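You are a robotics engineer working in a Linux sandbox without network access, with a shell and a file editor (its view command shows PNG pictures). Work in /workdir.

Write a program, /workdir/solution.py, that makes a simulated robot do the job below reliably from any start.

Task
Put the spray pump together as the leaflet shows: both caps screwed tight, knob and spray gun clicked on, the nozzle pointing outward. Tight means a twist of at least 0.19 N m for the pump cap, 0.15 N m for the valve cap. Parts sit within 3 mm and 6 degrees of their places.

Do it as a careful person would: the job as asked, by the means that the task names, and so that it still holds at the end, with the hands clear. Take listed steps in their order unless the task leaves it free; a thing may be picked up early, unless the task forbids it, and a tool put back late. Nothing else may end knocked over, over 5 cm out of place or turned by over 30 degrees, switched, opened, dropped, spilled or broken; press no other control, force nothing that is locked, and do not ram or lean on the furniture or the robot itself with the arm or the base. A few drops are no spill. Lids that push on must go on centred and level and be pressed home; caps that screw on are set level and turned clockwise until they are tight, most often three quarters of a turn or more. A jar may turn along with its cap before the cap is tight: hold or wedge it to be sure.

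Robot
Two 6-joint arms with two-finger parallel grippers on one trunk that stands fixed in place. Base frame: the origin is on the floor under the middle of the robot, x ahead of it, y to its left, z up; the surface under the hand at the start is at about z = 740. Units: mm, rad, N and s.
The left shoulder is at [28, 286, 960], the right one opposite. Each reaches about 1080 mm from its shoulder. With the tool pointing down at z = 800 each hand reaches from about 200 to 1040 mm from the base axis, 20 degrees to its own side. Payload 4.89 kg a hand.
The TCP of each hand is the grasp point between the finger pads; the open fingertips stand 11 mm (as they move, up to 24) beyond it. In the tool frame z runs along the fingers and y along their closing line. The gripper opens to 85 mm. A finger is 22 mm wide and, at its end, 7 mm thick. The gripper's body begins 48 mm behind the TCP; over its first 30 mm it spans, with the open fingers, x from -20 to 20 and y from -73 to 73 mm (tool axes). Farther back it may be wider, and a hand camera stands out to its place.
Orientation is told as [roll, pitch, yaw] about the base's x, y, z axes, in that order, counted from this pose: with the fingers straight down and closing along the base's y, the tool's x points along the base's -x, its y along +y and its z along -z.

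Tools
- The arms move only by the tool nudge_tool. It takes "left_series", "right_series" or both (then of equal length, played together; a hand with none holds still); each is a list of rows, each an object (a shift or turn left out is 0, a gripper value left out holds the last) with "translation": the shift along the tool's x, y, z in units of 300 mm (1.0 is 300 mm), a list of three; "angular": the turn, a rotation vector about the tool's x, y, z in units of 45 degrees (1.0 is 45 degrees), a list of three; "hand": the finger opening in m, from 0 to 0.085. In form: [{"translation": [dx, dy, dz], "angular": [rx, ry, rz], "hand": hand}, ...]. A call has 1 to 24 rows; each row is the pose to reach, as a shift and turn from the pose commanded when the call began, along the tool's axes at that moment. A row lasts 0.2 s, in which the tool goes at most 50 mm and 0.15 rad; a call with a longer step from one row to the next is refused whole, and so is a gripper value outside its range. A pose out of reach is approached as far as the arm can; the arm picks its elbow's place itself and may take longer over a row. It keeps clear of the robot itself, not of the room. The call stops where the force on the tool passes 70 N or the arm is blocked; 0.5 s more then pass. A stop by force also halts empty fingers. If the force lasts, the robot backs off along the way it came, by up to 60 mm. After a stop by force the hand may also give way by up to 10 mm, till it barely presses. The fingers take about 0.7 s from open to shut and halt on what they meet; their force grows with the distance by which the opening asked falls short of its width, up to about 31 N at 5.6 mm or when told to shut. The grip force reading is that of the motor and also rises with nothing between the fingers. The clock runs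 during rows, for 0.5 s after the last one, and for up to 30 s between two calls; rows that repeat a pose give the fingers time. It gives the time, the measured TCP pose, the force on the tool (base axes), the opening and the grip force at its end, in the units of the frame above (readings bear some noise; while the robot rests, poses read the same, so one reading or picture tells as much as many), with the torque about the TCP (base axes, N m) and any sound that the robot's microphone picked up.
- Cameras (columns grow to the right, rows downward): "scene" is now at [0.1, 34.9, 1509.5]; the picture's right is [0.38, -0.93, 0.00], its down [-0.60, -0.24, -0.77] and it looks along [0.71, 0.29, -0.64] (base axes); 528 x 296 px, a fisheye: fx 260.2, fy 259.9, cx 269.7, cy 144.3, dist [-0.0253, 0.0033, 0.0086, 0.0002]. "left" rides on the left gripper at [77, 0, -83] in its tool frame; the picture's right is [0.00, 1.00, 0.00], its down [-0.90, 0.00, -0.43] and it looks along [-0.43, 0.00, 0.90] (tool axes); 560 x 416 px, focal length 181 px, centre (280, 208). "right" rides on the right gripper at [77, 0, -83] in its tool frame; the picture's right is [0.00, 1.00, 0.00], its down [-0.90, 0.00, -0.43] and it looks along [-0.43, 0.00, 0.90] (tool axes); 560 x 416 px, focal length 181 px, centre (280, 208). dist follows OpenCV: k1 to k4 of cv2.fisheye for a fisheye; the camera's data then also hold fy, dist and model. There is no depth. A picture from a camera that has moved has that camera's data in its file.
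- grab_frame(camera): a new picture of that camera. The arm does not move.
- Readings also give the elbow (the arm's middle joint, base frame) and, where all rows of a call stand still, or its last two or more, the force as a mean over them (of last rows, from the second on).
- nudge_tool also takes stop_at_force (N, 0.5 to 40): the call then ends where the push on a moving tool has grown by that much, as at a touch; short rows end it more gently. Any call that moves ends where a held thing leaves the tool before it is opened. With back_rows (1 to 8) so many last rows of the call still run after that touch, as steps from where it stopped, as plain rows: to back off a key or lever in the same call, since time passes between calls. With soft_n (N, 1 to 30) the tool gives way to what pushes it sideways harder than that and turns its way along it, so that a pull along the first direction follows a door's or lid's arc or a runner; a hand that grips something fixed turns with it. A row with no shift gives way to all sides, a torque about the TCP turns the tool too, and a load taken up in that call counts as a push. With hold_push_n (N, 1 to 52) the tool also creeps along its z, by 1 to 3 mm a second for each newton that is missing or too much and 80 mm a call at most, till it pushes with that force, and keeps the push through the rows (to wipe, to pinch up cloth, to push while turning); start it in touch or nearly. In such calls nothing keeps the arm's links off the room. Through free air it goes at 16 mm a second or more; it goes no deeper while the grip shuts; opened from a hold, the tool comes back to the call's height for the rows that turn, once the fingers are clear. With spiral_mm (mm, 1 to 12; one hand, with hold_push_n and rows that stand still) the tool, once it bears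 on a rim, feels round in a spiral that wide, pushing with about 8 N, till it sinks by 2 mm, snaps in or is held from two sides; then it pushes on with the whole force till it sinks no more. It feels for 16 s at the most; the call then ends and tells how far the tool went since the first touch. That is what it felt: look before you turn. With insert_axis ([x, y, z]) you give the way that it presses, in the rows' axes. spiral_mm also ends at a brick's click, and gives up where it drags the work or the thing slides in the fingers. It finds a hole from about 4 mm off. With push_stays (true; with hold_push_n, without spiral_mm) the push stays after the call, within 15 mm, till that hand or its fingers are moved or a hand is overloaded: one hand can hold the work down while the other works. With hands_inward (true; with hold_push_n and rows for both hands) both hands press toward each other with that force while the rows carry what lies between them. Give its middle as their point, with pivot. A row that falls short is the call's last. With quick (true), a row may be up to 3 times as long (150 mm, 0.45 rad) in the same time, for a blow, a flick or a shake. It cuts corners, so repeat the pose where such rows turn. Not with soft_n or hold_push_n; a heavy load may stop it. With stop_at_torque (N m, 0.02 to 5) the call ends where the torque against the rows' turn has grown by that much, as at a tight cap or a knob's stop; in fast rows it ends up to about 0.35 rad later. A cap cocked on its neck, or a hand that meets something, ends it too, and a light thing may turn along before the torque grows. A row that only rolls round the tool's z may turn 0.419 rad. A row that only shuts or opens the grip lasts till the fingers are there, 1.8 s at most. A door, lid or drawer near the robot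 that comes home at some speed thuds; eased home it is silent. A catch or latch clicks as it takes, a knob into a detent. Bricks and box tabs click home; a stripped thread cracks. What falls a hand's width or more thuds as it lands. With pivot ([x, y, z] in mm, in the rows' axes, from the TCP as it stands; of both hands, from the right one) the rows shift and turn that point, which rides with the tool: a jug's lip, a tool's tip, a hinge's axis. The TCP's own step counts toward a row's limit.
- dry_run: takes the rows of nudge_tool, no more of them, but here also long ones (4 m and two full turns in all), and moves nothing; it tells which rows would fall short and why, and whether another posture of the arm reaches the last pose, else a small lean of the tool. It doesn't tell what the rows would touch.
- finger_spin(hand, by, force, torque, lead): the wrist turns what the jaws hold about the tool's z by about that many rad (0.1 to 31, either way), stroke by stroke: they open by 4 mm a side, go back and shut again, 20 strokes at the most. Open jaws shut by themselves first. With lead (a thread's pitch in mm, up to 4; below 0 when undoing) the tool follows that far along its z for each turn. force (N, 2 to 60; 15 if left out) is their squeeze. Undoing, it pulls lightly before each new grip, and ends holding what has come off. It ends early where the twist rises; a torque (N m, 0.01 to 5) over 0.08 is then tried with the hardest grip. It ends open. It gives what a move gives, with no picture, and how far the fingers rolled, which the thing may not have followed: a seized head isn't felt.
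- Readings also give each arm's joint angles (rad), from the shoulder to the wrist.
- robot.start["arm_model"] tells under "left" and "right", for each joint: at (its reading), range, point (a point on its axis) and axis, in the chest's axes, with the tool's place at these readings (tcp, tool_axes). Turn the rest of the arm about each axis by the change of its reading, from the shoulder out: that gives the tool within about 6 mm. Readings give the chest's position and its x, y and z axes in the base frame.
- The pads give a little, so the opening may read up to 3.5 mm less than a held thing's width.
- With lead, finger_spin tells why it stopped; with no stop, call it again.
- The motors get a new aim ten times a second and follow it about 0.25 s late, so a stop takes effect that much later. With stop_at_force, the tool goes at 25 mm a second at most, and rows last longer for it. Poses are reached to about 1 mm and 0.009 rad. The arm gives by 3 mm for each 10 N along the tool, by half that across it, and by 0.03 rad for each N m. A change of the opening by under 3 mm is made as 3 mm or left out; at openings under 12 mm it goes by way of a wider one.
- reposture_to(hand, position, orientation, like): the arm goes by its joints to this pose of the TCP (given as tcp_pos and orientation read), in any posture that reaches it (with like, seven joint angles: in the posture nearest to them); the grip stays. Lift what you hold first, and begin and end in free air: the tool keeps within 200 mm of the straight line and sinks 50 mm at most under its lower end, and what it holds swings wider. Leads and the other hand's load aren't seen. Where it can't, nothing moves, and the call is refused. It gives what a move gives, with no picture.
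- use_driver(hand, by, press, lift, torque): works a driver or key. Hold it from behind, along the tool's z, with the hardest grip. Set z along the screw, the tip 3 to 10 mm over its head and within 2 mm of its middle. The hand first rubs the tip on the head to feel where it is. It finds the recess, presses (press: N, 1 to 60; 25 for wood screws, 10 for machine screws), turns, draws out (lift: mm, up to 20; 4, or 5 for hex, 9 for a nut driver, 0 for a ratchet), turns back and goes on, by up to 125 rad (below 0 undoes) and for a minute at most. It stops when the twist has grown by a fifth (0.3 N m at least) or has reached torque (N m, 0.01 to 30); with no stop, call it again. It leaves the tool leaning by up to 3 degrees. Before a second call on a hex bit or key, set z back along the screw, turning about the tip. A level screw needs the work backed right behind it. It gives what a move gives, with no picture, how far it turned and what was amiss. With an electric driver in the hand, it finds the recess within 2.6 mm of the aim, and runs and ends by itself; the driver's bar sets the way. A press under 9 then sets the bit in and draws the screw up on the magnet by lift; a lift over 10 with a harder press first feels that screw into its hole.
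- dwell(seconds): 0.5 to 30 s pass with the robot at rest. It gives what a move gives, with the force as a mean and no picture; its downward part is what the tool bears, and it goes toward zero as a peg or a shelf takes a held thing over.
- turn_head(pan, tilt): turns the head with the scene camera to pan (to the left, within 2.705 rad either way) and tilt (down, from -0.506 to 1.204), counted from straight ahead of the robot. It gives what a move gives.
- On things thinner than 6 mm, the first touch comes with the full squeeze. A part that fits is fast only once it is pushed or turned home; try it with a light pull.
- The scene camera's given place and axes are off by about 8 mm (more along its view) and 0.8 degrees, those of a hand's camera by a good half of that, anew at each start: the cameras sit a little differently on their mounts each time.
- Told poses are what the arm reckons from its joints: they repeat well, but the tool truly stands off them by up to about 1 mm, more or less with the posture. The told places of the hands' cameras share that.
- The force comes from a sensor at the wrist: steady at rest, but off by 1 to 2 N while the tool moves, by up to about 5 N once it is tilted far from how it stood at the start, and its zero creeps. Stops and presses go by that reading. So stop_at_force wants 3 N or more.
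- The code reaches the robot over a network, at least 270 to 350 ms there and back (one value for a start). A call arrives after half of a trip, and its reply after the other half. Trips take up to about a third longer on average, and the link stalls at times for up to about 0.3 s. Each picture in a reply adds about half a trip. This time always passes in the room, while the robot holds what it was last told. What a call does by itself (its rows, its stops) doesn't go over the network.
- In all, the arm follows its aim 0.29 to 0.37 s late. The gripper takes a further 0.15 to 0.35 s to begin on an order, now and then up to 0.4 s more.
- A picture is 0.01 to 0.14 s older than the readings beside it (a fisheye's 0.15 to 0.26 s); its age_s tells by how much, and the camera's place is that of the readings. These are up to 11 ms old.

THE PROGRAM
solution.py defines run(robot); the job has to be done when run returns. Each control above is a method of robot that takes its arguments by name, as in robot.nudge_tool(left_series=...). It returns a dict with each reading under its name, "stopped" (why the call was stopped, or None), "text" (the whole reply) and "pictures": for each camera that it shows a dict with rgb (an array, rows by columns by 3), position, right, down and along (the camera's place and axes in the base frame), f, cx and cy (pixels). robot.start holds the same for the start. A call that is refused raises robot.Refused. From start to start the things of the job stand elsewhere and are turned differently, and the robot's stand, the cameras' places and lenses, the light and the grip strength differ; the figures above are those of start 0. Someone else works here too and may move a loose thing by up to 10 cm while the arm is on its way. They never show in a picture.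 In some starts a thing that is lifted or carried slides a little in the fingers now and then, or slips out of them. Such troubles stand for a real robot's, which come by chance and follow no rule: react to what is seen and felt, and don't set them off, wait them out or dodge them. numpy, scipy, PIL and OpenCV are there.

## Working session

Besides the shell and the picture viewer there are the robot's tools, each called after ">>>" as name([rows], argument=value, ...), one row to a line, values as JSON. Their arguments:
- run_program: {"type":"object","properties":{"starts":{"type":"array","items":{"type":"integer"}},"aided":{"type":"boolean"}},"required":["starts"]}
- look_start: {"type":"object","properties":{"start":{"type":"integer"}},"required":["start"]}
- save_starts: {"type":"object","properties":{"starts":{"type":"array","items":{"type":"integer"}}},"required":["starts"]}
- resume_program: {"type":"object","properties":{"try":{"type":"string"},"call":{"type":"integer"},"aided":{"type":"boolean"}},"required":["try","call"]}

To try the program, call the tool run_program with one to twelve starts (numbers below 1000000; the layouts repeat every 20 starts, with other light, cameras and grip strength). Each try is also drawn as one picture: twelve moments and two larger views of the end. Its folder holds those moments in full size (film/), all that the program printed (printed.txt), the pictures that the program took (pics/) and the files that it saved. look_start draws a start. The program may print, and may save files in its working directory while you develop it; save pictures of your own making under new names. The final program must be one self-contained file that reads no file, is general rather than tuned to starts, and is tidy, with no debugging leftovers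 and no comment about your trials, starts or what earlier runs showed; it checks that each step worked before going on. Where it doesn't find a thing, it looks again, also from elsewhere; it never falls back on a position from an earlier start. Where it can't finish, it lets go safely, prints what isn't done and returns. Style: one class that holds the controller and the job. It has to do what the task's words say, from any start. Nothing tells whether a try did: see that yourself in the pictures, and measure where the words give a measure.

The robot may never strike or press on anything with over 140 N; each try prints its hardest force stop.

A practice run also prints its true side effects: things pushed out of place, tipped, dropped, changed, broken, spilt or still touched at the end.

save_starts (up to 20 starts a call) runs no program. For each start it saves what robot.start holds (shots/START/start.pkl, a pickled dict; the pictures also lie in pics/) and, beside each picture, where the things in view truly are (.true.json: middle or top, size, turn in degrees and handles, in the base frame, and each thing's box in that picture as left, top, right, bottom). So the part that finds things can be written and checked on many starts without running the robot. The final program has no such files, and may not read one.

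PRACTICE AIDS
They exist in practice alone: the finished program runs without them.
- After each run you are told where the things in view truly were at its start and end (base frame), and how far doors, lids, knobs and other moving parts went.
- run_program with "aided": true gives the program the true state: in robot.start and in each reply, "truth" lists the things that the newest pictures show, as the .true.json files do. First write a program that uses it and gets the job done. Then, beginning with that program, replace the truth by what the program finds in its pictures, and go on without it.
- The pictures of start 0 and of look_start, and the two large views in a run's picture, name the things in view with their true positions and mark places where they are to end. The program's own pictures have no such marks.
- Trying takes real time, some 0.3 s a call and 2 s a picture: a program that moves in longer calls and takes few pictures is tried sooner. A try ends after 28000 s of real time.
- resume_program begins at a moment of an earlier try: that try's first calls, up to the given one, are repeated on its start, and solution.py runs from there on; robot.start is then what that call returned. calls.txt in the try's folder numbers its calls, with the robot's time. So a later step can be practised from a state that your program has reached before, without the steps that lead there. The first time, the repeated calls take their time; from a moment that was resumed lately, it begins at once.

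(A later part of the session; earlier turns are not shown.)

```bash
cd /workdir && ls && wc -l src/*.py && cat opt.py && cat src/70_job.py
```

```text
body.py
build.py
c1.py
cal9.pkl
cal_left.npy
cal_right.npy
dev.py
dr.py
dr2.py
dr3.py
ds.py
e1.py
e10.py
e11.py
e12.py
e13.py
e14.py
e15.py
e16.py
e17.py
e18.py
e19.py
e19b.py
e2.py
e20.py
e21.py
e3.py
e4.py
e5.py
e6.py
e7.py
e8.py
e9.py
ed.py
f1.py
f2.py
f3.py
f4.py
f5.py
geo0.py
lg.sh
lib0.py
lib1.py
lib2.py
lint.py
mkres.py
mont.py
o1.txt
o2.txt
off.py
opt.py
pics
runs
shots
slips.py
solution.py
src
src_011
src_012
src_015
src_019
src_023
src_029
start0
t1.py
t10.py
t11.py
t12.py
t13.pkl
t13.py
t13b.py
t14.py
t15.py
t16.py
t17.py
t18.py
t19.py
t2.py
t20.py
t21.py
t22.py
t23.py
t24.py
t25.pkl
t25.py
t26.py
t27.py
t28.py
t29.py
t3.py
t30.py
t4.py
t5.py
t6.py
t7.py
t8.pkl
t8.py
t9.py
tr.py
v1.py
v10.py
v11.py
v12.py
v13.py
v2.py
v3.py
v4.py
v5.py
v6.py
v7.py
v8.py
v9.py
va.py
    96 src/00_head.py
    38 src/05_class.py
   153 src/10_geom.py
   173 src/20_vision.py
   122 src/30_tank.py
   325 src/40_parts.py
   212 src/50_motion.py
   377 src/60_grasp.py
   356 src/70_job.py
  1852 total
DROP={n:0.25 for n in PARTS}; DROP["spray gun"]=0.6; TOSS={n:0.2 for n in PARTS}; TOSS["relief valve"]=0.5; FLIP={n:0.25 for n in PARTS}; SEED=11
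    # ---------------------------------------------------------------- fitting the parts

    def mouth_xy(self, name):
        """Where the neck, or the last part that stands up from it, takes the named part."""
        below = {"piston": "barrel", "pump cap": "piston", "knob": "piston"}.get(name)
        if below is None:
            return self.seat(name)[:2, 3]
        return self.place(self.tank @ self.fitted[below], PARTS[below].length * Z)[:2]

    def plan_seating(self):
        """The turn about its own axis in which the held part goes home with the most room for the hand."""
        name, hand, own = self.held.name, self.held.hand, np.linalg.inv(self.held.pose)
        points, boxes = self.obstacles(hand), self.approach_boxes(self.opening(hand), self.opening(hand) + 15)
        points = points[np.linalg.norm((points - self.seat(name)[:3, 3])[:, :2], axis=1) > 26]
        best = Record(merit=-np.inf)
        for spin in [0] if name == "spray gun" else range(0, 360, 10):
            pose = self.seat(name) @ self.frame(rotation=self.turn(Z, spin))
            room = self.clearance(hand, pose @ own, boxes, points)
            merit = min(room, 10) - 0.01 * abs(self.arm(hand, pose @ own).twist)
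            if room > 0.5 and merit > best.merit:
                best = Record(merit=merit, rotation=pose[:3, :3])
        if np.isinf(best.merit):
            raise RuntimeError("the hand has no room at the neck with this grip")
        return best.rotation

    def peril(self, a, b):
        """How much harm it may do if a part falls on the straight way between two places."""
        x, y, z = self.local(self.tank, np.linspace(a, b, 12)).T
        over_tank = (np.abs(x) < TANK_HALF[0] + 15) & (np.abs(y) < TANK_HALF[1] + 15)
        harm = (1 + (z / 70) ** 2) * (1 + 1.5 * over_tank + 1.0 * (x < -60)) + 40 * (np.hypot(x, y) < 35)
        return np.linalg.norm(b - a) * harm.mean()

    def carry(self, goal):
        """Takes the held part to a pose over its neck: low over the board, and up only beside the tank."""
        hand, own = self.held.hand, self.held.pose
        boxes, points, part = self.bulk(hand), self.obstacles(hand), self.tool[hand] @ own
        here, there = self.local(self.tank, part[:3, 3]), self.local(self.tank, goal[:3, 3])
        front, flank, back = ((x, 150 * np.sign(here[1])) for x in (-105, 0, 100))
        before, behind = (-105, there[1]), (100, there[1])
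        ways = [[before], [front, before], [flank], [front, flank], [behind], [back, behind], [front, back, behind]]
        routes = [[goal]]
        for way, turned in product(ways, (goal, part) if part[2, 2] > 0.99 else (goal,)):
            routes.append([self.frame(self.place(self.tank, (*xy, 0)), turned[:3, :3]) for xy in way]
                          + [self.frame(self.place(self.tank, (*way[-1], there[2])), goal[:3, :3]), goal])

        def risk(route):
            tools = [self.tool[hand]]
            for stop in route:
                tools += self.crossing(hand, tools[-1], stop @ np.linalg.inv(own), boxes, points)
            feet = [(tool @ own)[:3, 3] for tool in tools]
            return (sum(map(self.peril, feet[:-1], feet[1:])) + 30 * len(route)
                    + 1e5 * sum(not self.arm(hand, tool).reaches for tool in tools[1:]))

        for stop in min(routes, key=risk):
            self.travel(hand, stop @ np.linalg.inv(own), down=stop is goal)

    def insert(self):
        """Lowers the held part into or onto its neck until it rests there."""
        name, hand = self.held.name, self.held.hand
        part, floor = PARTS[name], self.tank[2, 3]
        rotation = self.plan_seating()
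        slack = min((part.mouth - part.touch) / 2, 7)

        def tool_at(height):
            return self.frame((*self.mouth_xy(name), floor + height), rotation) @ np.linalg.inv(self.held.pose)

        def foot(tool):
            return (tool @ self.held.pose)[2, 3] - floor

        self.carry(self.frame((*self.mouth_xy(name), floor + part.mouth + 22), rotation))
        for attempt in range(3):
            for _ in range(3):
                view, expected = self.look(hand), self.held.pose
                slid = self.measure_held([view], attempt > 0)
                if self.hollowness(name, view.tool @ self.held.pose, [view]) < -0.5:
                    self.held.pose = self.held.pose @ self.frame(part.length * Z, self.turn(X, 180))
                    self.held.upward = -Z
                    raise RuntimeError("it is held upside down")
                self.follow_tank([view], self.solids(name, view.tool @ self.held.pose))
                if not slid:
                    break
                if self.askew(expected, self.held.pose) > 4:
                    rotation = self.plan_seating()
                    self.travel(hand, tool_at(part.mouth + 22))
                else:
                    self.go(hand, tool_at(part.mouth + 22), stride=12)
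            self.aim(hand, tool_at(part.mouth + 8), self.held.pose[:3, 3])
            for _ in range(3):
                self.feel(hand, self.shifted(self.tool[hand], (part.touch - 5 - foot(self.tool[hand])) * Z), 5, 4)
                before = foot(self.tool[hand])
                if before < part.touch + 2.5:
                    return
                if foot(self.press(hand, 9, spiral_mm=3 + attempt)) > before - 1.5:
                    break
            if foot(self.tool[hand]) < part.touch + slack:
                return
            self.go(hand, self.shifted(self.tool[hand], (part.mouth + 22 - foot(self.tool[hand])) * Z), stride=12)
        raise RuntimeError("it does not go in")

    def point_nozzle(self):
        """Turns the held spray gun on its neck until its nozzle is seen to point outward."""
        name, hand = self.held.name, self.held.hand
        for _ in range(3):
            view = self.look(hand)
            pose = self.fit_nozzle(name, view.tool @ self.held.pose, [view])
            self.held.pose, error = np.linalg.inv(view.tool) @ pose, self.nozzle_error(name, pose)
            if abs(error) < 2 or self.clicked:
                return
            self.move(hand, self.swung(self.tool[hand], self.turn(Z, -error), pose[:3, 3]), stop_at_torque=0.3)

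    def click_on(self):
        """Pushes the held part onto its neck until it clicks, and lets go."""
        name, hand = self.held.name, self.held.hand
        self.engaged.add(name)
        if name == "spray gun":
            self.point_nozzle()
        for force in (22, 32, 42):
            if not self.clicked:
                self.press(hand, force)
            if not self.clicked and (self.tool[hand] @ self.held.pose - self.seat(name))[2, 3] < -15:
                self.engaged.discard(name)
                raise RuntimeError("it met no neck")
        self.release()
        if not self.clicked:
            raise RuntimeError("it did not click")

    def release(self):
        """Lets go of the held part and lifts the hand clear of it."""
        name, hand = self.held.name, self.held.hand
        self.loose[name], self.held = self.tool[hand] @ self.held.pose, None
        self.set_opening(hand, self.opening(hand) + 15)
        top = self.skin(self.solids(name, self.loose[name]), 200)[:, 2].max()
        self.go(hand, self.raised(self.tool[hand], self.bulk(hand), top + 15 - self.tank[2, 3]), stride=12)

    def sound_out(self, name, height):
        """Feels whether a part sits on its neck with its foot at that height; pushes a loose fit home."""
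        hand, part = self.active_hand(), PARTS[name]
        pose = self.frame((*self.mouth_xy(name), self.tank[2, 3] + height), self.seat(name)[:3, :3])
        top, yaw = self.place(pose, part.length * Z), self.arm(hand, self.tool[hand]).yaw
        self.loose[name] = pose
        if np.linalg.norm(self.tool[hand][:2, 3] - top[:2]) > 30:
            self.travel(hand, self.upright_tool(top + 65 * Z, yaw))
        rise = self.feel_rise(hand, top, part.probe, yaw)
        if 1.2 < rise < 9 and not hasattr(part, "tight"):
            self.press(hand, 12)
            rise = self.feel_rise(hand, top, part.probe, yaw)
        self.go(hand, self.shifted(self.tool[hand], 30 * Z), stride=12)
        self.loose[name] = self.shifted(pose, max(rise, 0) * Z)
        return rise

    def check_height(self, name, height):
        rise = self.sound_out(name, height)
        if not -3 < rise < HEIGHT_SLACK + (height > PARTS[name].seat):
            self.felt[name] = rise
            self.doubtful.add(name)
            raise RuntimeError("it stands too high" if rise > 0 else "it is not in its place")

    def inspect(self, name):
        """Looks from two sides at a part that is home; returns its pose."""
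        hand, part = self.active_hand(), PARTS[name]
        pose = self.loose[name] = self.frame((*self.mouth_xy(name), self.seat(name)[2, 3]), self.seat(name)[:3, :3])
        above = self.place(pose, (part.length + 50) * Z)
        above[2] = max(above[2], self.skin(self.fixed_solids(self.tank), 200)[:, 2].max() + 35)
        arm, views = self.arm(hand, self.tool[hand]), []
        for yaw in (arm.yaw, arm.yaw - 100 * (1 if arm.twist > 0 else -1)):
            self.travel(hand, self.upright_tool(above, yaw), 85)
            views.append(self.look(hand))
        self.follow_tank(views, self.solids(name, pose))
        others, felt, best = self.surroundings(name), hasattr(part, "probe"), Record(support=-1)
        for rise, spin in [(0, 0)] if felt else product((0, 4, 8, 13), (0, -12, 12)):
            start = self.frame((*self.mouth_xy(name), pose[2, 3] + rise), self.turn(Z, spin) @ pose[:3, :3])
            found, support = self.fit(lambda p: self.solids(name, p), start, views,
                                      (0.8, 0.8, 0.3 if felt else 2, 0.7, 0.7, 8),
                                      pivot=self.place(start, part.length * Z), others=others)
            if support > best.support + 0.01:
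                best = Record(support=support, pose=found)
        colour, flipped = (self.agreement(name, p, views, others)[0] for p in (best.pose, self.flipped(name, pose)))
        if flipped > colour + 0.25:
            self.loose[name] = self.flipped(name, pose)
            raise RuntimeError("it is upside down")
        if felt:
            return best.pose if best.support > 0.45 and self.is_home(name, best.pose) else pose
        pose = self.loose[name] = self.fit_nozzle(name, best.pose, views)
        if best.support < 0.45 or colour < 0.2 or not self.is_home(name, pose):
            self.doubtful.add(name)
            raise RuntimeError("it does not sit in its place")
        if abs(self.nozzle_error(name, pose)) > NOZZLE_SLACK:
            raise RuntimeError("its nozzle points askew")
        return pose

    def grip_cap(self, name):
        """Grips a cap that sits on its neck, with the tool's axis on the neck's."""
        hand, part = self.active_hand(), PARTS[name]
        width, tips, _ = part.top
        foot = np.r_[self.seat(name)[:2, 3], self.loose[name][2, 3]]
        grip = self.upright_tool(foot + (tips + self.fingertip(width)) * Z, self.arm(hand, self.tool[hand]).yaw)
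        self.travel(hand, self.shifted(grip, (part.length - tips + 12) * Z), width + 14)
        self.aim(hand, self.shifted(grip, (part.length - tips + 6) * Z), np.zeros(3))
        self.feel(hand, grip, 4)
        self.set_opening(hand, 0)
        if abs(self.opening(hand) - width) > 3:
            raise RuntimeError("the fingers missed it")
        return hand

    def screw(self, name):
        """Turns a cap that rests on its neck until it is tight; takes it off again if it jams on the way."""
        hand, part = self.grip_cap(name), PARTS[name]
        width, tips, _ = part.top
        self.press(hand, 6)
        self.engaged.add(name)
        for _ in range(4):
            reply = self.call("finger_spin", hand=hand, by=8.0, force=20, torque=TIGHT_MARGIN * part.tight,
                              lead=part.pitch)
            if "torque" in (reply["stopped"] or ""):
                break
        twist = self.tighten(hand, TIGHT_MARGIN * part.tight)
        self.set_opening(hand, width + 12)
        self.go(hand, self.shifted(self.tool[hand], (part.length - tips + 12) * Z), stride=12)
        rise = self.sound_out(name, part.seat)
        if rise > HEIGHT_SLACK:
            self.unscrew(name)
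            raise RuntimeError("it has not gone all the way down")
        if rise < -3:
            self.engaged.discard(name)
            self.doubtful.add(name)
            raise RuntimeError("it has come off")
        if twist < 1.3 * part.tight:
            raise RuntimeError("it is not tight")

    def tighten(self, hand, torque):
        """Twists a cap on in small steps with the hardest grip; returns the most torque that it bore at rest."""
        zero, most = self.call("dwell", seconds=0.5)[f"{hand}_ft_torque"][2], 0.0
        self.set_opening(hand, 0)
        step = 1.6 if self.opening(hand) < 40 else 0.45
        for _ in range(30):
            reply = self.nudge(hand, [{"angular": [0, 0, share * step / 45]} for share in (0.35, 0.7, 1, 1, 1)])
            most = max(most, reply[f"{hand}_ft_torque"][2] - zero)
            if most >= torque:
                break
        return most

    def unscrew(self, name):
        hand, part = self.grip_cap(name), PARTS[name]
        for _ in range(3):
            self.call("finger_spin", hand=hand, by=-7.0, force=30, lead=-part.pitch)
            if self.opening(hand) < part.top[0] + 2:
                grip = self.grip(name, "top", 0, 0)
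                self.engaged.discard(name)
                self.loose.pop(name)
                self.take(name, hand, grip, self.tool[hand] @ np.linalg.inv(grip.tool))
                return

    def set_down(self):
        """Puts the held part down on the most open spot of the board, upright or the way it lay."""
        held, hand = self.held, self.held.hand
        self.park(OTHER[hand])
        upward = self.tool[hand][:3, :3] @ held.pose[:3, :3] @ held.upward
        if self.angle(upward, -self.tool[hand][:3, 2]) > 40:
            upward = -self.tool[hand][:3, 2]
        tool = self.swung(self.tool[hand], self.align(upward, Z), np.zeros(3))
        skin = self.skin(self.solids(held.name, tool @ held.pose), 200)
        low = min(skin[:, 2].min(), self.lowest(tool, self.hand_boxes(self.opening(hand) + 15)))
        tool = self.shifted(tool, -np.r_[skin.mean(0)[:2], low])
        boxes, points = self.bulk(hand, self.opening(hand) + 15), self.obstacles(hand)
        nearest = cKDTree(points[points[:, 2] < self.tank[2, 3] + CLEAR_HEIGHT, :2])

        def openness(spot):
            room = min(self.clearance(hand, self.shifted(tool, spot + up * Z), boxes, points) for up in (0, 50, 100))
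            off_middle = abs(self.local(self.tank, spot)[0] + 20)
            return min(nearest.query(spot[:2])[0], 100) + 8 * min(room, 15) - 0.1 * off_middle

        spots = [(x, y * SIDE[hand], 0) for x in range(-110, 71, 30) for y in range(120, 321, 40)]
        goal = self.shifted(tool, max(self.place(self.tank, spots), key=openness))
        self.travel(hand, self.shifted(goal, 45 * Z))
        self.feel(hand, self.shifted(goal, -12 * Z), 4, 3)
        self.release()

    def install(self, name):
        """Fits one part, from wherever it is, and checks the result."""
        part = PARTS[name]
        if name not in self.engaged or hasattr(part, "clicks"):
            self.pick(name)
        if self.held:
            pose = self.tool[self.held.hand] @ self.held.pose
            if name not in self.engaged or np.linalg.norm((pose - self.seat(name))[:3, 3]) > 10:
                self.clicked = False
                self.engaged.discard(name)
                if self.held.end == "foot":
                    self.hand_over()
                self.insert()
            if hasattr(part, "clicks"):
                self.click_on()
            else:
                self.release()
        if hasattr(part, "tight"):
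            if name not in self.engaged:
                self.check_height(name, part.touch)
            self.screw(name)
        elif hasattr(part, "probe"):
            self.check_height(name, part.seat)
        self.fitted[name] = np.linalg.inv(self.tank) @ self.inspect(name)
        del self.loose[name]
        self.clicked = False

    def recover(self):
        """Frees the hands after a setback; a held part is put down."""
        for hand in HANDS:
            if self.opening(hand) < 80 and not (self.held and self.held.hand == hand):
                self.set_opening(hand, self.opening(hand) + 12)
        for _ in range(3):
            if self.held:
                self.attempt("putting it down", self.set_down)
        if self.held:
            self.doubtful.add(self.held.name)
            self.release()

    def attempt(self, title, step, *arguments):
        """Runs a step and tells whether it went through."""
        try:
            step(*arguments)
        except self.setbacks as setback:
            print(f"{title}: {setback}")
            return False
        return True

    def prepare(self):
        """Finds the tank and the parts."""
        self.tank = self.leaflet = None
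        self.go("right", self.upright_tool((560, -430, TABLE_HEIGHT + 350)))
        views = [self.calibrate("left")]
        self.park("left")
        views.append(self.calibrate("right"))
        self.survey(list(PARTS), views)

    def build(self):
        for name in [name for name in PARTS if name not in self.fitted]:
            for _ in range(ATTEMPTS):
                if self.attempt(name, self.install, name):
                    break
                self.attempt("freeing the hands", self.recover)
                if self.knocks >= MOST_KNOCKS:
                    return
            else:
                return

    def assemble(self):
        if any(self.attempt("looking round", self.prepare) for _ in range(3)):
            self.build()
            for hand in HANDS:
                self.attempt("clearing away", self.park, hand)
        left = [name for name in PARTS if name not in self.fitted]
        print("Not done: " + ", ".join(left) if left else "The spray pump is put together.")


def run(robot):
    PumpAssembly(robot).assemble()
```

```bash
cd /workdir && cat src/00_head.py src/05_class.py src/50_motion.py
```

```text
"""Assembles the spray pump in the leaflet's order. Lengths are in mm, forces in N, angles in degrees."""
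from itertools import product
from types import SimpleNamespace as Record

import cv2
import numpy as np
from scipy.spatial import cKDTree
from scipy.spatial.transform import Rotation

X, Y, Z = np.eye(3)
FINGERS_DOWN = np.diag([-1.0, 1.0, -1.0])
HANDS = ("left", "right")
SIDE = {"left": 1, "right": -1}
OTHER = {"left": "right", "right": "left"}

# Outlines of round things: (radius, height, colour up to the next corner), from the foot outward and up.
OUTLINES = {
    "relief valve": [(0, 0, "brass"), (6.1, 0, "brass"), (6.1, 14.5, "steel"), (6.1, 28, "steel"),
                     (3.2, 29.8, "brass"), (0, 30, "")],
    "valve cap": [(0, 25, "red"), (10.6, 25, "red"), (10.6, 0, "red"), (13.4, 0, "red"), (13.8, 28, "red"),
                  (0, 28, "")],
    "gasket": [(17.8, 0, "red"), (19.4, 0, "red"), (19.4, 8.8, "red"), (24, 8.8, "red"), (24, 12, "red"),
               (17.9, 12, "red"), (17.8, 0, "")],
    "barrel": [(0, 0, "grey"), (17, 0, "grey"), (17, 96.8, "grey"), (23.9, 96.8, "grey"), (23.9, 100.6, "grey"),
               (18.4, 100.6, "grey"), (18.4, 108, "grey"), (14.2, 108, "grey"), (14.2, 4, "grey"), (0, 4, "")],
    "piston": [(0, 0, "white"), (13.7, 0, "white"), (13.7, 6.2, "grey"), (13.7, 9.5, "white"), (13.7, 13, "white"),
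               (6.2, 13, "white"), (6.2, 135, "white"), (0, 135, "")],
    "pump cap": [(6.5, 36.5, "grey"), (25, 36.5, "grey"), (25, 0, "grey"), (28.2, 0, "grey"), (28.2, 40, "grey"),
                 (6.5, 40, "grey"), (6.5, 36.5, "")],
    "knob": [(0, 14, "any"), (6.2, 14, "any"), (6.2, 0, "yellow"), (11, 0, "yellow"), (11, 19, "yellow"),
             (20.7, 19, "yellow"), (20.7, 29, "yellow"), (15.7, 34, "yellow"), (0, 34, "")],
    "suction tube": [(0, 0, "blue"), (4.1, 0, "blue"), (4.1, 14, "white"), (4, 110, "white"), (5, 110, "white"),
                     (5, 119.3, "white"), (10.7, 119.3, "white"), (10.7, 122.6, "white"), (6.3, 122.6, "white"),
                     (6.3, 136, "white"), (0, 136, "")],
    "spray gun": [(0, 30, "grey"), (11.2, 30, "grey"), (11.2, 0, "grey"), (14.8, 0, "grey"), (14.8, 33.5, "yellow"),
                  (15.3, 33.5, "yellow"), (15.3, 53, "yellow"), (12.5, 56, "yellow"), (6.3, 56, "red"),
                  (6.3, 61, "red"), (0, 61, "")],
    "nozzle": [(4.9, 14.8, "yellow"), (4.9, 40, "brass"), (6.2, 40, "brass"), (6.2, 49.5, "brass"), (0, 52, "")],
    "pump neck": [(24, 112, "white"), (24, 136, "white"), (20.45, 136, "any"), (20.45, 108, "")],
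    "valve neck": [(10, 112, "white"), (10, 130, "white"), (7.05, 130, "any"), (7.05, 112, "")],
    "gun neck": [(10.9, 112, "white"), (10.9, 131.8, "white"), (5.8, 131.5, "any"), (5.8, 108, "")],
    "piston holder": [(15, 0, "grey"), (18.5, 0, "grey"), (18.5, 13.5, "grey"), (15, 13.5, "grey"), (15, 0, "")],
    "tube holder": [(5.9, 0, "grey"), (8.8, 0, "grey"), (8.8, 60, "grey"), (5.9, 60, "grey"), (5.9, 0, "")],
    "barrel holder": [(18.5, 0, "grey"), (22, 0, "grey"), (22, 14, "grey"), (18.5, 14, "grey"), (18.5, 0, "")],
    "valve holder": [(7.5, 0, "grey"), (11, 0, "grey"), (11, 7, "grey"), (7.5, 7, "grey"), (7.5, 0, "")],
}
NOZZLE_HEIGHT = 45

# The tank's frame: origin on the board under the pump neck, y toward the valve neck, z up.
NECKS = {"pump neck": (0, 0), "valve neck": (0, 66), "gun neck": (0, -66)}
HOLDERS = {"piston holder": (60, 290), "tube holder": (60, -200), "barrel holder": (60, 200),
           "valve holder": (-60, -190)}
TANK_HALF = np.array([52.0, 96.0])
TANK_HEIGHT = 112
NECK_HEIGHT = 136
BOARD = np.array([[-180.0, -390.0], [140.0, 390.0]])
BOARD_THICKNESS = 12
TABLE_HEIGHT = 740
SEARCH_AREA = np.array([[-250.0, -540.0], [290.0, 540.0]])
LEAFLET_LEAN = 27
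LEAFLET_BOX = [((-3, -215, -5), (9, 215, 300))]
CLEAR_HEIGHT = 152
CARRY_HEIGHT = 47

# The parts in the leaflet's order.
#   mouth, touch, seat: height of the foot over the board as it enters, as it comes to rest, and when it is home
#   top, foot: grips from either end as (width, height of the fingertips on the part, offset from its axis)
#   lying: its tilt when it lies on its side; area: how large it looks, in mm^2
#   by_colour: how much its colour counts against its edges in telling how it rests
#   probe: the opening with which the fingertips feel its top; tight: the twist in N m that a cap needs
PARTS = {
    "relief valve": Record(neck="valve neck", mouth=130, touch=112, seat=112, top=(12, 19, 0), foot=(12, 15, 0),
                           length=30, lying=90, area=280, colours=("steel", "brass"), probe=0),
    "valve cap": Record(neck="valve neck", mouth=142, touch=121.5, seat=118, top=(27.6, 9, 0), foot=(27, 13, 0),
                        length=28, lying=90, area=850, colours=("red",), probe=14, tight=0.15, pitch=2),
    "gasket": Record(neck="pump neck", mouth=136, touch=131, seat=128, top=(9.2, 5, 19.2), foot=(6, 8, 16.8),
                     length=12, lying=90, area=1000, colours=("red",), probe=38, by_colour=0.75),
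    "barrel": Record(neck="pump neck", mouth=140, touch=44, seat=44, top=(36.8, 101.3, 0), foot=(34, 55, 0),
                     length=108, lying=86, area=4000, colours=("grey",), probe=27),
    "piston": Record(neck="pump neck", mouth=152, touch=47.7, seat=47.7, top=(12.2, 110, 0), foot=(12.2, 62, 0),
                     length=135, lying=93, area=1600, colours=("white",), probe=0, holder="piston holder"),
    "pump cap": Record(neck="pump neck", mouth=183, touch=122.5, seat=116, top=(56.6, 16, 0), foot=(56.6, 18, 0),
                       length=40, lying=90, area=3200, colours=("grey",), probe=28, tight=0.19, pitch=3),
    "knob": Record(neck="pump neck", mouth=183, touch=170, seat=169, top=(41.4, 14, 0), foot=(22, 16, 0),
                   length=34, lying=64, area=1400, colours=("yellow",), probe=0, clicks=True),
    "suction tube": Record(neck="gun neck", mouth=132, touch=14, seat=14, top=(12.8, 123.4, 0), foot=(8, 85, 0),
                           length=136, lying=87, area=1200, colours=("white",), probe=0, holder="tube holder"),
    "spray gun": Record(neck="gun neck", mouth=150, touch=117.5, seat=116, top=(30.5, 30, 0), foot=(29.6, 25, 0),
                        length=61, lying=90, area=1100, colours=("yellow",), clicks=True),
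}
SEARCH_ORDER = ("piston", "suction tube", "knob", "spray gun", "valve cap", "gasket", "barrel", "pump cap",
                "relief valve")

# Where the left hand looks from, in the tank's frame, round by round; the right hand mirrors it.
SURVEY_SPOTS = ([(-45, 110), (-35, 320), (100, 300), (115, 50)], [(-100, 20), (-100, 230), (30, 440), (125, 180)],
                [(20, 30), (20, 200), (-90, 400), (130, 400), (130, 0)])

EDGE_WEIGHT = 0.6
FOUND, SURE, CERTAIN = 0.45, 0.65, 0.85
NOZZLE_SLACK = 5
HEIGHT_SLACK = 2.2
TIGHT_MARGIN = 1.8
CARRY_STRIDE = 24
ATTEMPTS = 8
MOST_KNOCKS = 2


class PumpAssembly:
    """Sees with the two hand cameras, plans clear grasps and fits the parts one by one."""

    def __init__(self, robot):
        self.robot = robot
        self.readings = dict(robot.start)
        self.tool = {hand: self.read_tool(hand) for hand in HANDS}
        self.lens = {hand: np.linalg.inv(self.tool[hand]) @ self.told_camera(robot.start["pictures"][hand])
                     for hand in HANDS}
        self.mount = {hand: np.eye(4) for hand in HANDS}
        self.white = {}
        self.tank = None
        self.leaflet = None
        self.loose = {}
        self.sightings = {}
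        self.doubtful = set()
        self.disturbed = set()
        self.lifted = set()
        self.fitted = {}
        self.held = None
        self.clicked = False
        self.engaged = set()
        self.felt = {}
        self.misses = []
        self.knocks = 0
        self.setbacks = (RuntimeError, robot.Refused)

    # ---------------------------------------------------------------- moving

    def call(self, control, **arguments):
        reply = getattr(self.robot, control)(**arguments)
        self.readings.update(reply)
        self.tool = {hand: self.read_tool(hand) for hand in HANDS}
        self.clicked |= any(line.startswith("heard") and ("snap" in line or "click" in line)
                            for line in reply["text"].splitlines())
        self.knocks += any(words in (reply["stopped"] or "") for words in ("passed its limit", "blocked"))
        return reply

    def read_tool(self, hand):
        axes = Rotation.from_euler("xyz", self.readings[f"{hand}_orientation"]).as_matrix()
        return self.frame(self.readings[f"{hand}_tcp_pos"], axes @ FINGERS_DOWN)

    def opening(self, hand):
        return self.readings[f"{hand}_grip_width"]

    def nudge(self, hand, rows, **options):
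        return self.call("nudge_tool", **{f"{hand}_series": rows}, **options)

    def set_opening(self, hand, opening):
        self.nudge(hand, [{"hand": min(opening, 85) / 1000}])

    def arm(self, hand, tool):
        """The arm's posture at a tool pose: the tool's lean (a rotation vector) and yaw, the wrist's twist, the
        middles of the wrist's three housings, and whether the arm gets there within its limits and clear of itself."""
        axis = tool[:3, 2]
        lean = self.unit(np.cross(-Z, axis)) * self.angle(-Z, axis)
        upright = self.turn(-lean, 1) @ tool[:3, :3]
        shoulder, wrist = np.array([60, 420 * SIDE[hand], 960]), tool[:3, 3] - 242 * axis
        x, y, _ = wrist - shoulder
        pan = np.degrees(np.arctan2(y, x) + SIDE[hand] * np.arcsin(min(134 / np.hypot(x, y), 1)))
        twist = (np.degrees(np.arctan2(-upright[0, 1], upright[1, 1])) - pan + 180) % 360 - 180
        normal = self.turn(Z, pan) @ Y
        link = self.unit(np.cross(normal, axis))
        roll = twist + (np.degrees(np.arctan2(link @ tool[:3, 1], link @ tool[:3, 0])) - twist + 180) % 360 - 180
        housings = wrist + np.array([0 * link, 100 * link, 100 * link + 127 * SIDE[hand] * normal])
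        in_range = 170 < np.linalg.norm(housings[2] - shoulder) < 795 and max(abs(twist), abs(roll)) < 160
        clear = (np.hypot(*housings[:, :2].T).min() > 245 and np.hypot(*(housings - shoulder)[:, :2].T).min() > 115
                 and -0.92 < SIDE[hand] * normal @ axis < 0.7)
        return Record(lean=lean, yaw=pan + twist, twist=twist, housings=housings, reaches=in_range and clear)

    def path(self, hand, start, goal, stride, swing=7.5):
        """Poses along a straight move; the wrist turns the way that keeps it within its range."""
        a, b = self.arm(hand, start), self.arm(hand, goal)
        turning = np.hypot(np.linalg.norm(b.lean - a.lean), b.yaw - a.yaw)
        turning *= 1 + np.linalg.norm([a.lean, b.lean]) / 400
        count = int(max(np.linalg.norm((goal - start)[:3, 3]) / stride, turning / swing)) + 1
        return [self.frame(start[:3, 3] + u * (goal - start)[:3, 3],
                           self.turn(a.lean + u * (b.lean - a.lean), 1) @ self.turn(Z, a.yaw + u * (b.yaw - a.yaw))
                           @ FINGERS_DOWN) for u in np.r_[np.arange(1, count), count - 0.3, count] / count]

    def move(self, hand, goal, stride=45, opening=None, rest=0, **options):
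        """Moves in a straight line and tells why it stopped short, if it did."""
        if self.knocks >= MOST_KNOCKS:
            raise RuntimeError("the arm has knocked against something too often")
        if self.angle(goal[:3, 2], -Z) > 20 and self.wrist_room(hand, goal, self.scenery()) < -5:
            raise RuntimeError("the wrist has no room")
        start = self.tool[hand]
        poses = self.path(hand, start, goal, stride) + [goal] * rest
        for leg in np.array_split(np.array(poses), (len(poses) - 1) // 23 + 1):
            steps = np.linalg.inv(start) @ leg
            rows = [{"translation": (step[:3, 3] / 300).tolist(),
                     "angular": (Rotation.from_matrix(step[:3, :3]).as_rotvec(degrees=True) / 45).tolist()}
                    for step in steps]
            if opening is not None and abs(min(opening, 85) - self.opening(hand)) > 1:
                rows[0]["hand"] = min(opening, 85) / 1000
            stopped, start = self.nudge(hand, rows, **options)["stopped"], leg[-1]
            self.check_held()
            if stopped:
                return stopped
        return None

    def go(self, hand, goal, opening=None, stride=45):
        """A move through free air that has to arrive; a hand that carries something goes gently."""
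        if self.held and self.held.hand == hand:
            stride = min(stride, CARRY_STRIDE)
        for _ in range(3):
            stopped = self.move(hand, goal, stride, opening)
            if stopped and "held thing" not in stopped:
                break
            if np.linalg.norm((self.tool[hand] - goal)[:3, 3]) < 4 and self.askew(self.tool[hand], goal) < 2.3:
                return
        raise RuntimeError(f"the {hand} hand did not get where it was sent")

    def feel(self, hand, goal, force=5, stride=5):
        """A slow move that ends at a touch; tells whether there was one."""
        stopped = self.move(hand, goal, stride, stop_at_force=force)
        if stopped and "held thing" in stopped:
            stopped = self.move(hand, goal, stride, stop_at_force=force)
        return bool(stopped)

    def aim(self, hand, goal, point):
        """Brings a point that rides with the tool (given in its axes) exactly to where the goal has it."""
        for _ in range(3):
            self.move(hand, goal, 12, rest=2)
            if np.linalg.norm((self.place(goal, point) - self.place(self.tool[hand], point))[:2]) < 0.35:
                return

    def press(self, hand, force, **options):
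        """Pushes straight down with a force, then takes the load off; returns the tool's pose under load."""
        self.nudge(hand, [{}] * 4, hold_push_n=force, insert_axis=(-self.tool[hand][2, :3]).tolist(), **options)
        self.check_held()
        loaded, push = self.tool[hand], self.readings[f"{hand}_wrist_force"][2]
        self.move(hand, self.shifted(loaded, 0.48 * max(push - 2, 0) * Z), 6)
        return loaded

    def feel_rise(self, hand, spot, opening, yaw):
        """How far a level face stands above a spot, felt with the fingertips; -12 where they meet nothing."""
        level = self.upright_tool(spot + self.fingertip(opening) * Z, yaw)
        self.go(hand, self.shifted(level, 35 * Z), opening)
        self.go(hand, self.shifted(level, 16 * Z), opening, 8)
        self.feel(hand, self.shifted(level, -12 * Z), 4, 2.5)
        return self.tool[hand][2, 3] - level[2, 3]

    def check_held(self):
        if self.held and self.opening(self.held.hand) < max(self.held.width - 5, 0.45 * self.held.width):
            self.loose[self.held.name] = self.fallen_pose()
            self.doubtful.add(self.held.name)
            self.held = None
            raise RuntimeError("it slipped out of the fingers")

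    def fallen_pose(self):
        x, y, _ = self.place(self.tool[self.held.hand], self.held.pose[:3, 3])
        return self.frame((x, y, self.tank[2, 3]))

    # ---------------------------------------------------------------- keeping clear

    def scenery(self, name=None):
        """Points on everything that stands on the table, the named part apart."""
        points = [self.box_skin(self.tank, self.tank_boxes(1) + self.block_boxes(), 6),
                  self.skin(self.surroundings(name), 5)]
        if self.leaflet is not None:
            points.append(self.box_skin(self.leaflet, LEAFLET_BOX, 13))
        return np.vstack(points)

    def obstacles(self, hand, name=None):
        """Points on everything that a hand may not touch: the scenery and the other hand."""
        other = self.box_skin(self.tool[OTHER[hand]], self.hand_boxes(self.opening(OTHER[hand])), 9)
        return np.vstack([self.scenery(name), other])

    def gap(self, tool, boxes, points):
        """The least distance, up to 25, between boxes that ride with the tool and points."""
        points = self.local(tool, points)
        points = points[((points > boxes[:, 0].min(0) - 25) & (points < boxes[:, 1].max(0) + 25)).all(1)]
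        outside = np.maximum(np.maximum(boxes[:, :1] - points, points - boxes[:, 1:]), 0)
        return float(np.sqrt((outside ** 2).sum(2).min(initial=625)))

    def wrist_room(self, hand, tool, points):
        low = points[points[:, 2] < self.tank[2, 3] + 262]
        return min(np.linalg.norm(low - housing, axis=1).min() for housing in self.arm(hand, tool).housings) - 62

    def room(self, hand, tool, boxes, points):
        """The room that is left around the hand and the wrist."""
        return min(self.gap(tool, boxes, points), self.wrist_room(hand, tool, points))

    def clearance(self, hand, tool, boxes, points):
        """The room at a pose; below zero where the arm does not reach it."""
        return self.room(hand, tool, boxes, points) if self.arm(hand, tool).reaches else -1.0

    def lowest(self, tool, boxes):
        """Height of the lowest corner of boxes that ride with the tool."""
        return tool[2, 3] + (boxes * tool[2, :3]).min(1).sum(1).min()

    def bulk(self, hand, opening=None):
        """Boxes around the hand and what it carries."""
        boxes = np.vstack([self.hand_boxes(w) for w in {self.opening(hand), min(opening or self.opening(hand), 85)}])
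        if self.held and self.held.hand == hand:
            skin = self.skin(self.solids(self.held.name, self.held.pose), 200)
            boxes = np.vstack([boxes, [(skin.min(0), skin.max(0))]])
        return boxes

    def raised(self, tool, boxes, height):
        """A pose lifted, where needed, until its lowest point is that high over the board."""
        return self.shifted(tool, max(self.tank[2, 3] + height - self.lowest(tool, boxes), 0) * Z)

    def crossing(self, hand, start, goal, boxes, points):
        """Two poses, lifted so high that the way between them is clear; what is carried stays as low as it can."""
        least = CARRY_HEIGHT if self.held and self.held.hand == hand else CLEAR_HEIGHT
        for height in range(least, 330, 15):
            up, over = self.raised(start, boxes, height), self.raised(goal, boxes, height)
            margin = np.clip(self.room(hand, up, boxes, points) - 1, 4, 12)
            floor = self.tank[2, 3] + least - 8
            if all(self.lowest(pose, boxes) > floor and self.room(hand, pose, boxes, points) > margin
                   for pose in [up] + self.path(hand, up, over, 20, 10)):
                break
        return up, over

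    def travel(self, hand, goal, opening=None, down=True):
        """Up, across over everything, and down."""
        start = self.tool[hand]
        up, over = self.crossing(hand, start, goal, self.bulk(hand, opening), self.obstacles(hand))
        if up[2, 3] > start[2, 3] + 3:
            self.go(hand, up, stride=30)
        if over[2, 3] < goal[2, 3] + 3:
            self.go(hand, goal, opening)
        else:
            self.go(hand, over, opening)
            if down:
                self.go(hand, goal, opening, 25)

    def parking(self, hand):
        return self.upright_tool(self.place(self.tank, (-40, 400 * SIDE[hand], 340)))

    def park(self, hand):
        if np.linalg.norm((self.tool[hand] - self.parking(hand))[:3, 3]) > 30:
            self.travel(hand, self.parking(hand), 85)

    def active_hand(self):
        return max(HANDS, key=lambda hand: np.linalg.norm((self.tool[hand] - self.parking(hand))[:3, 3]))
```

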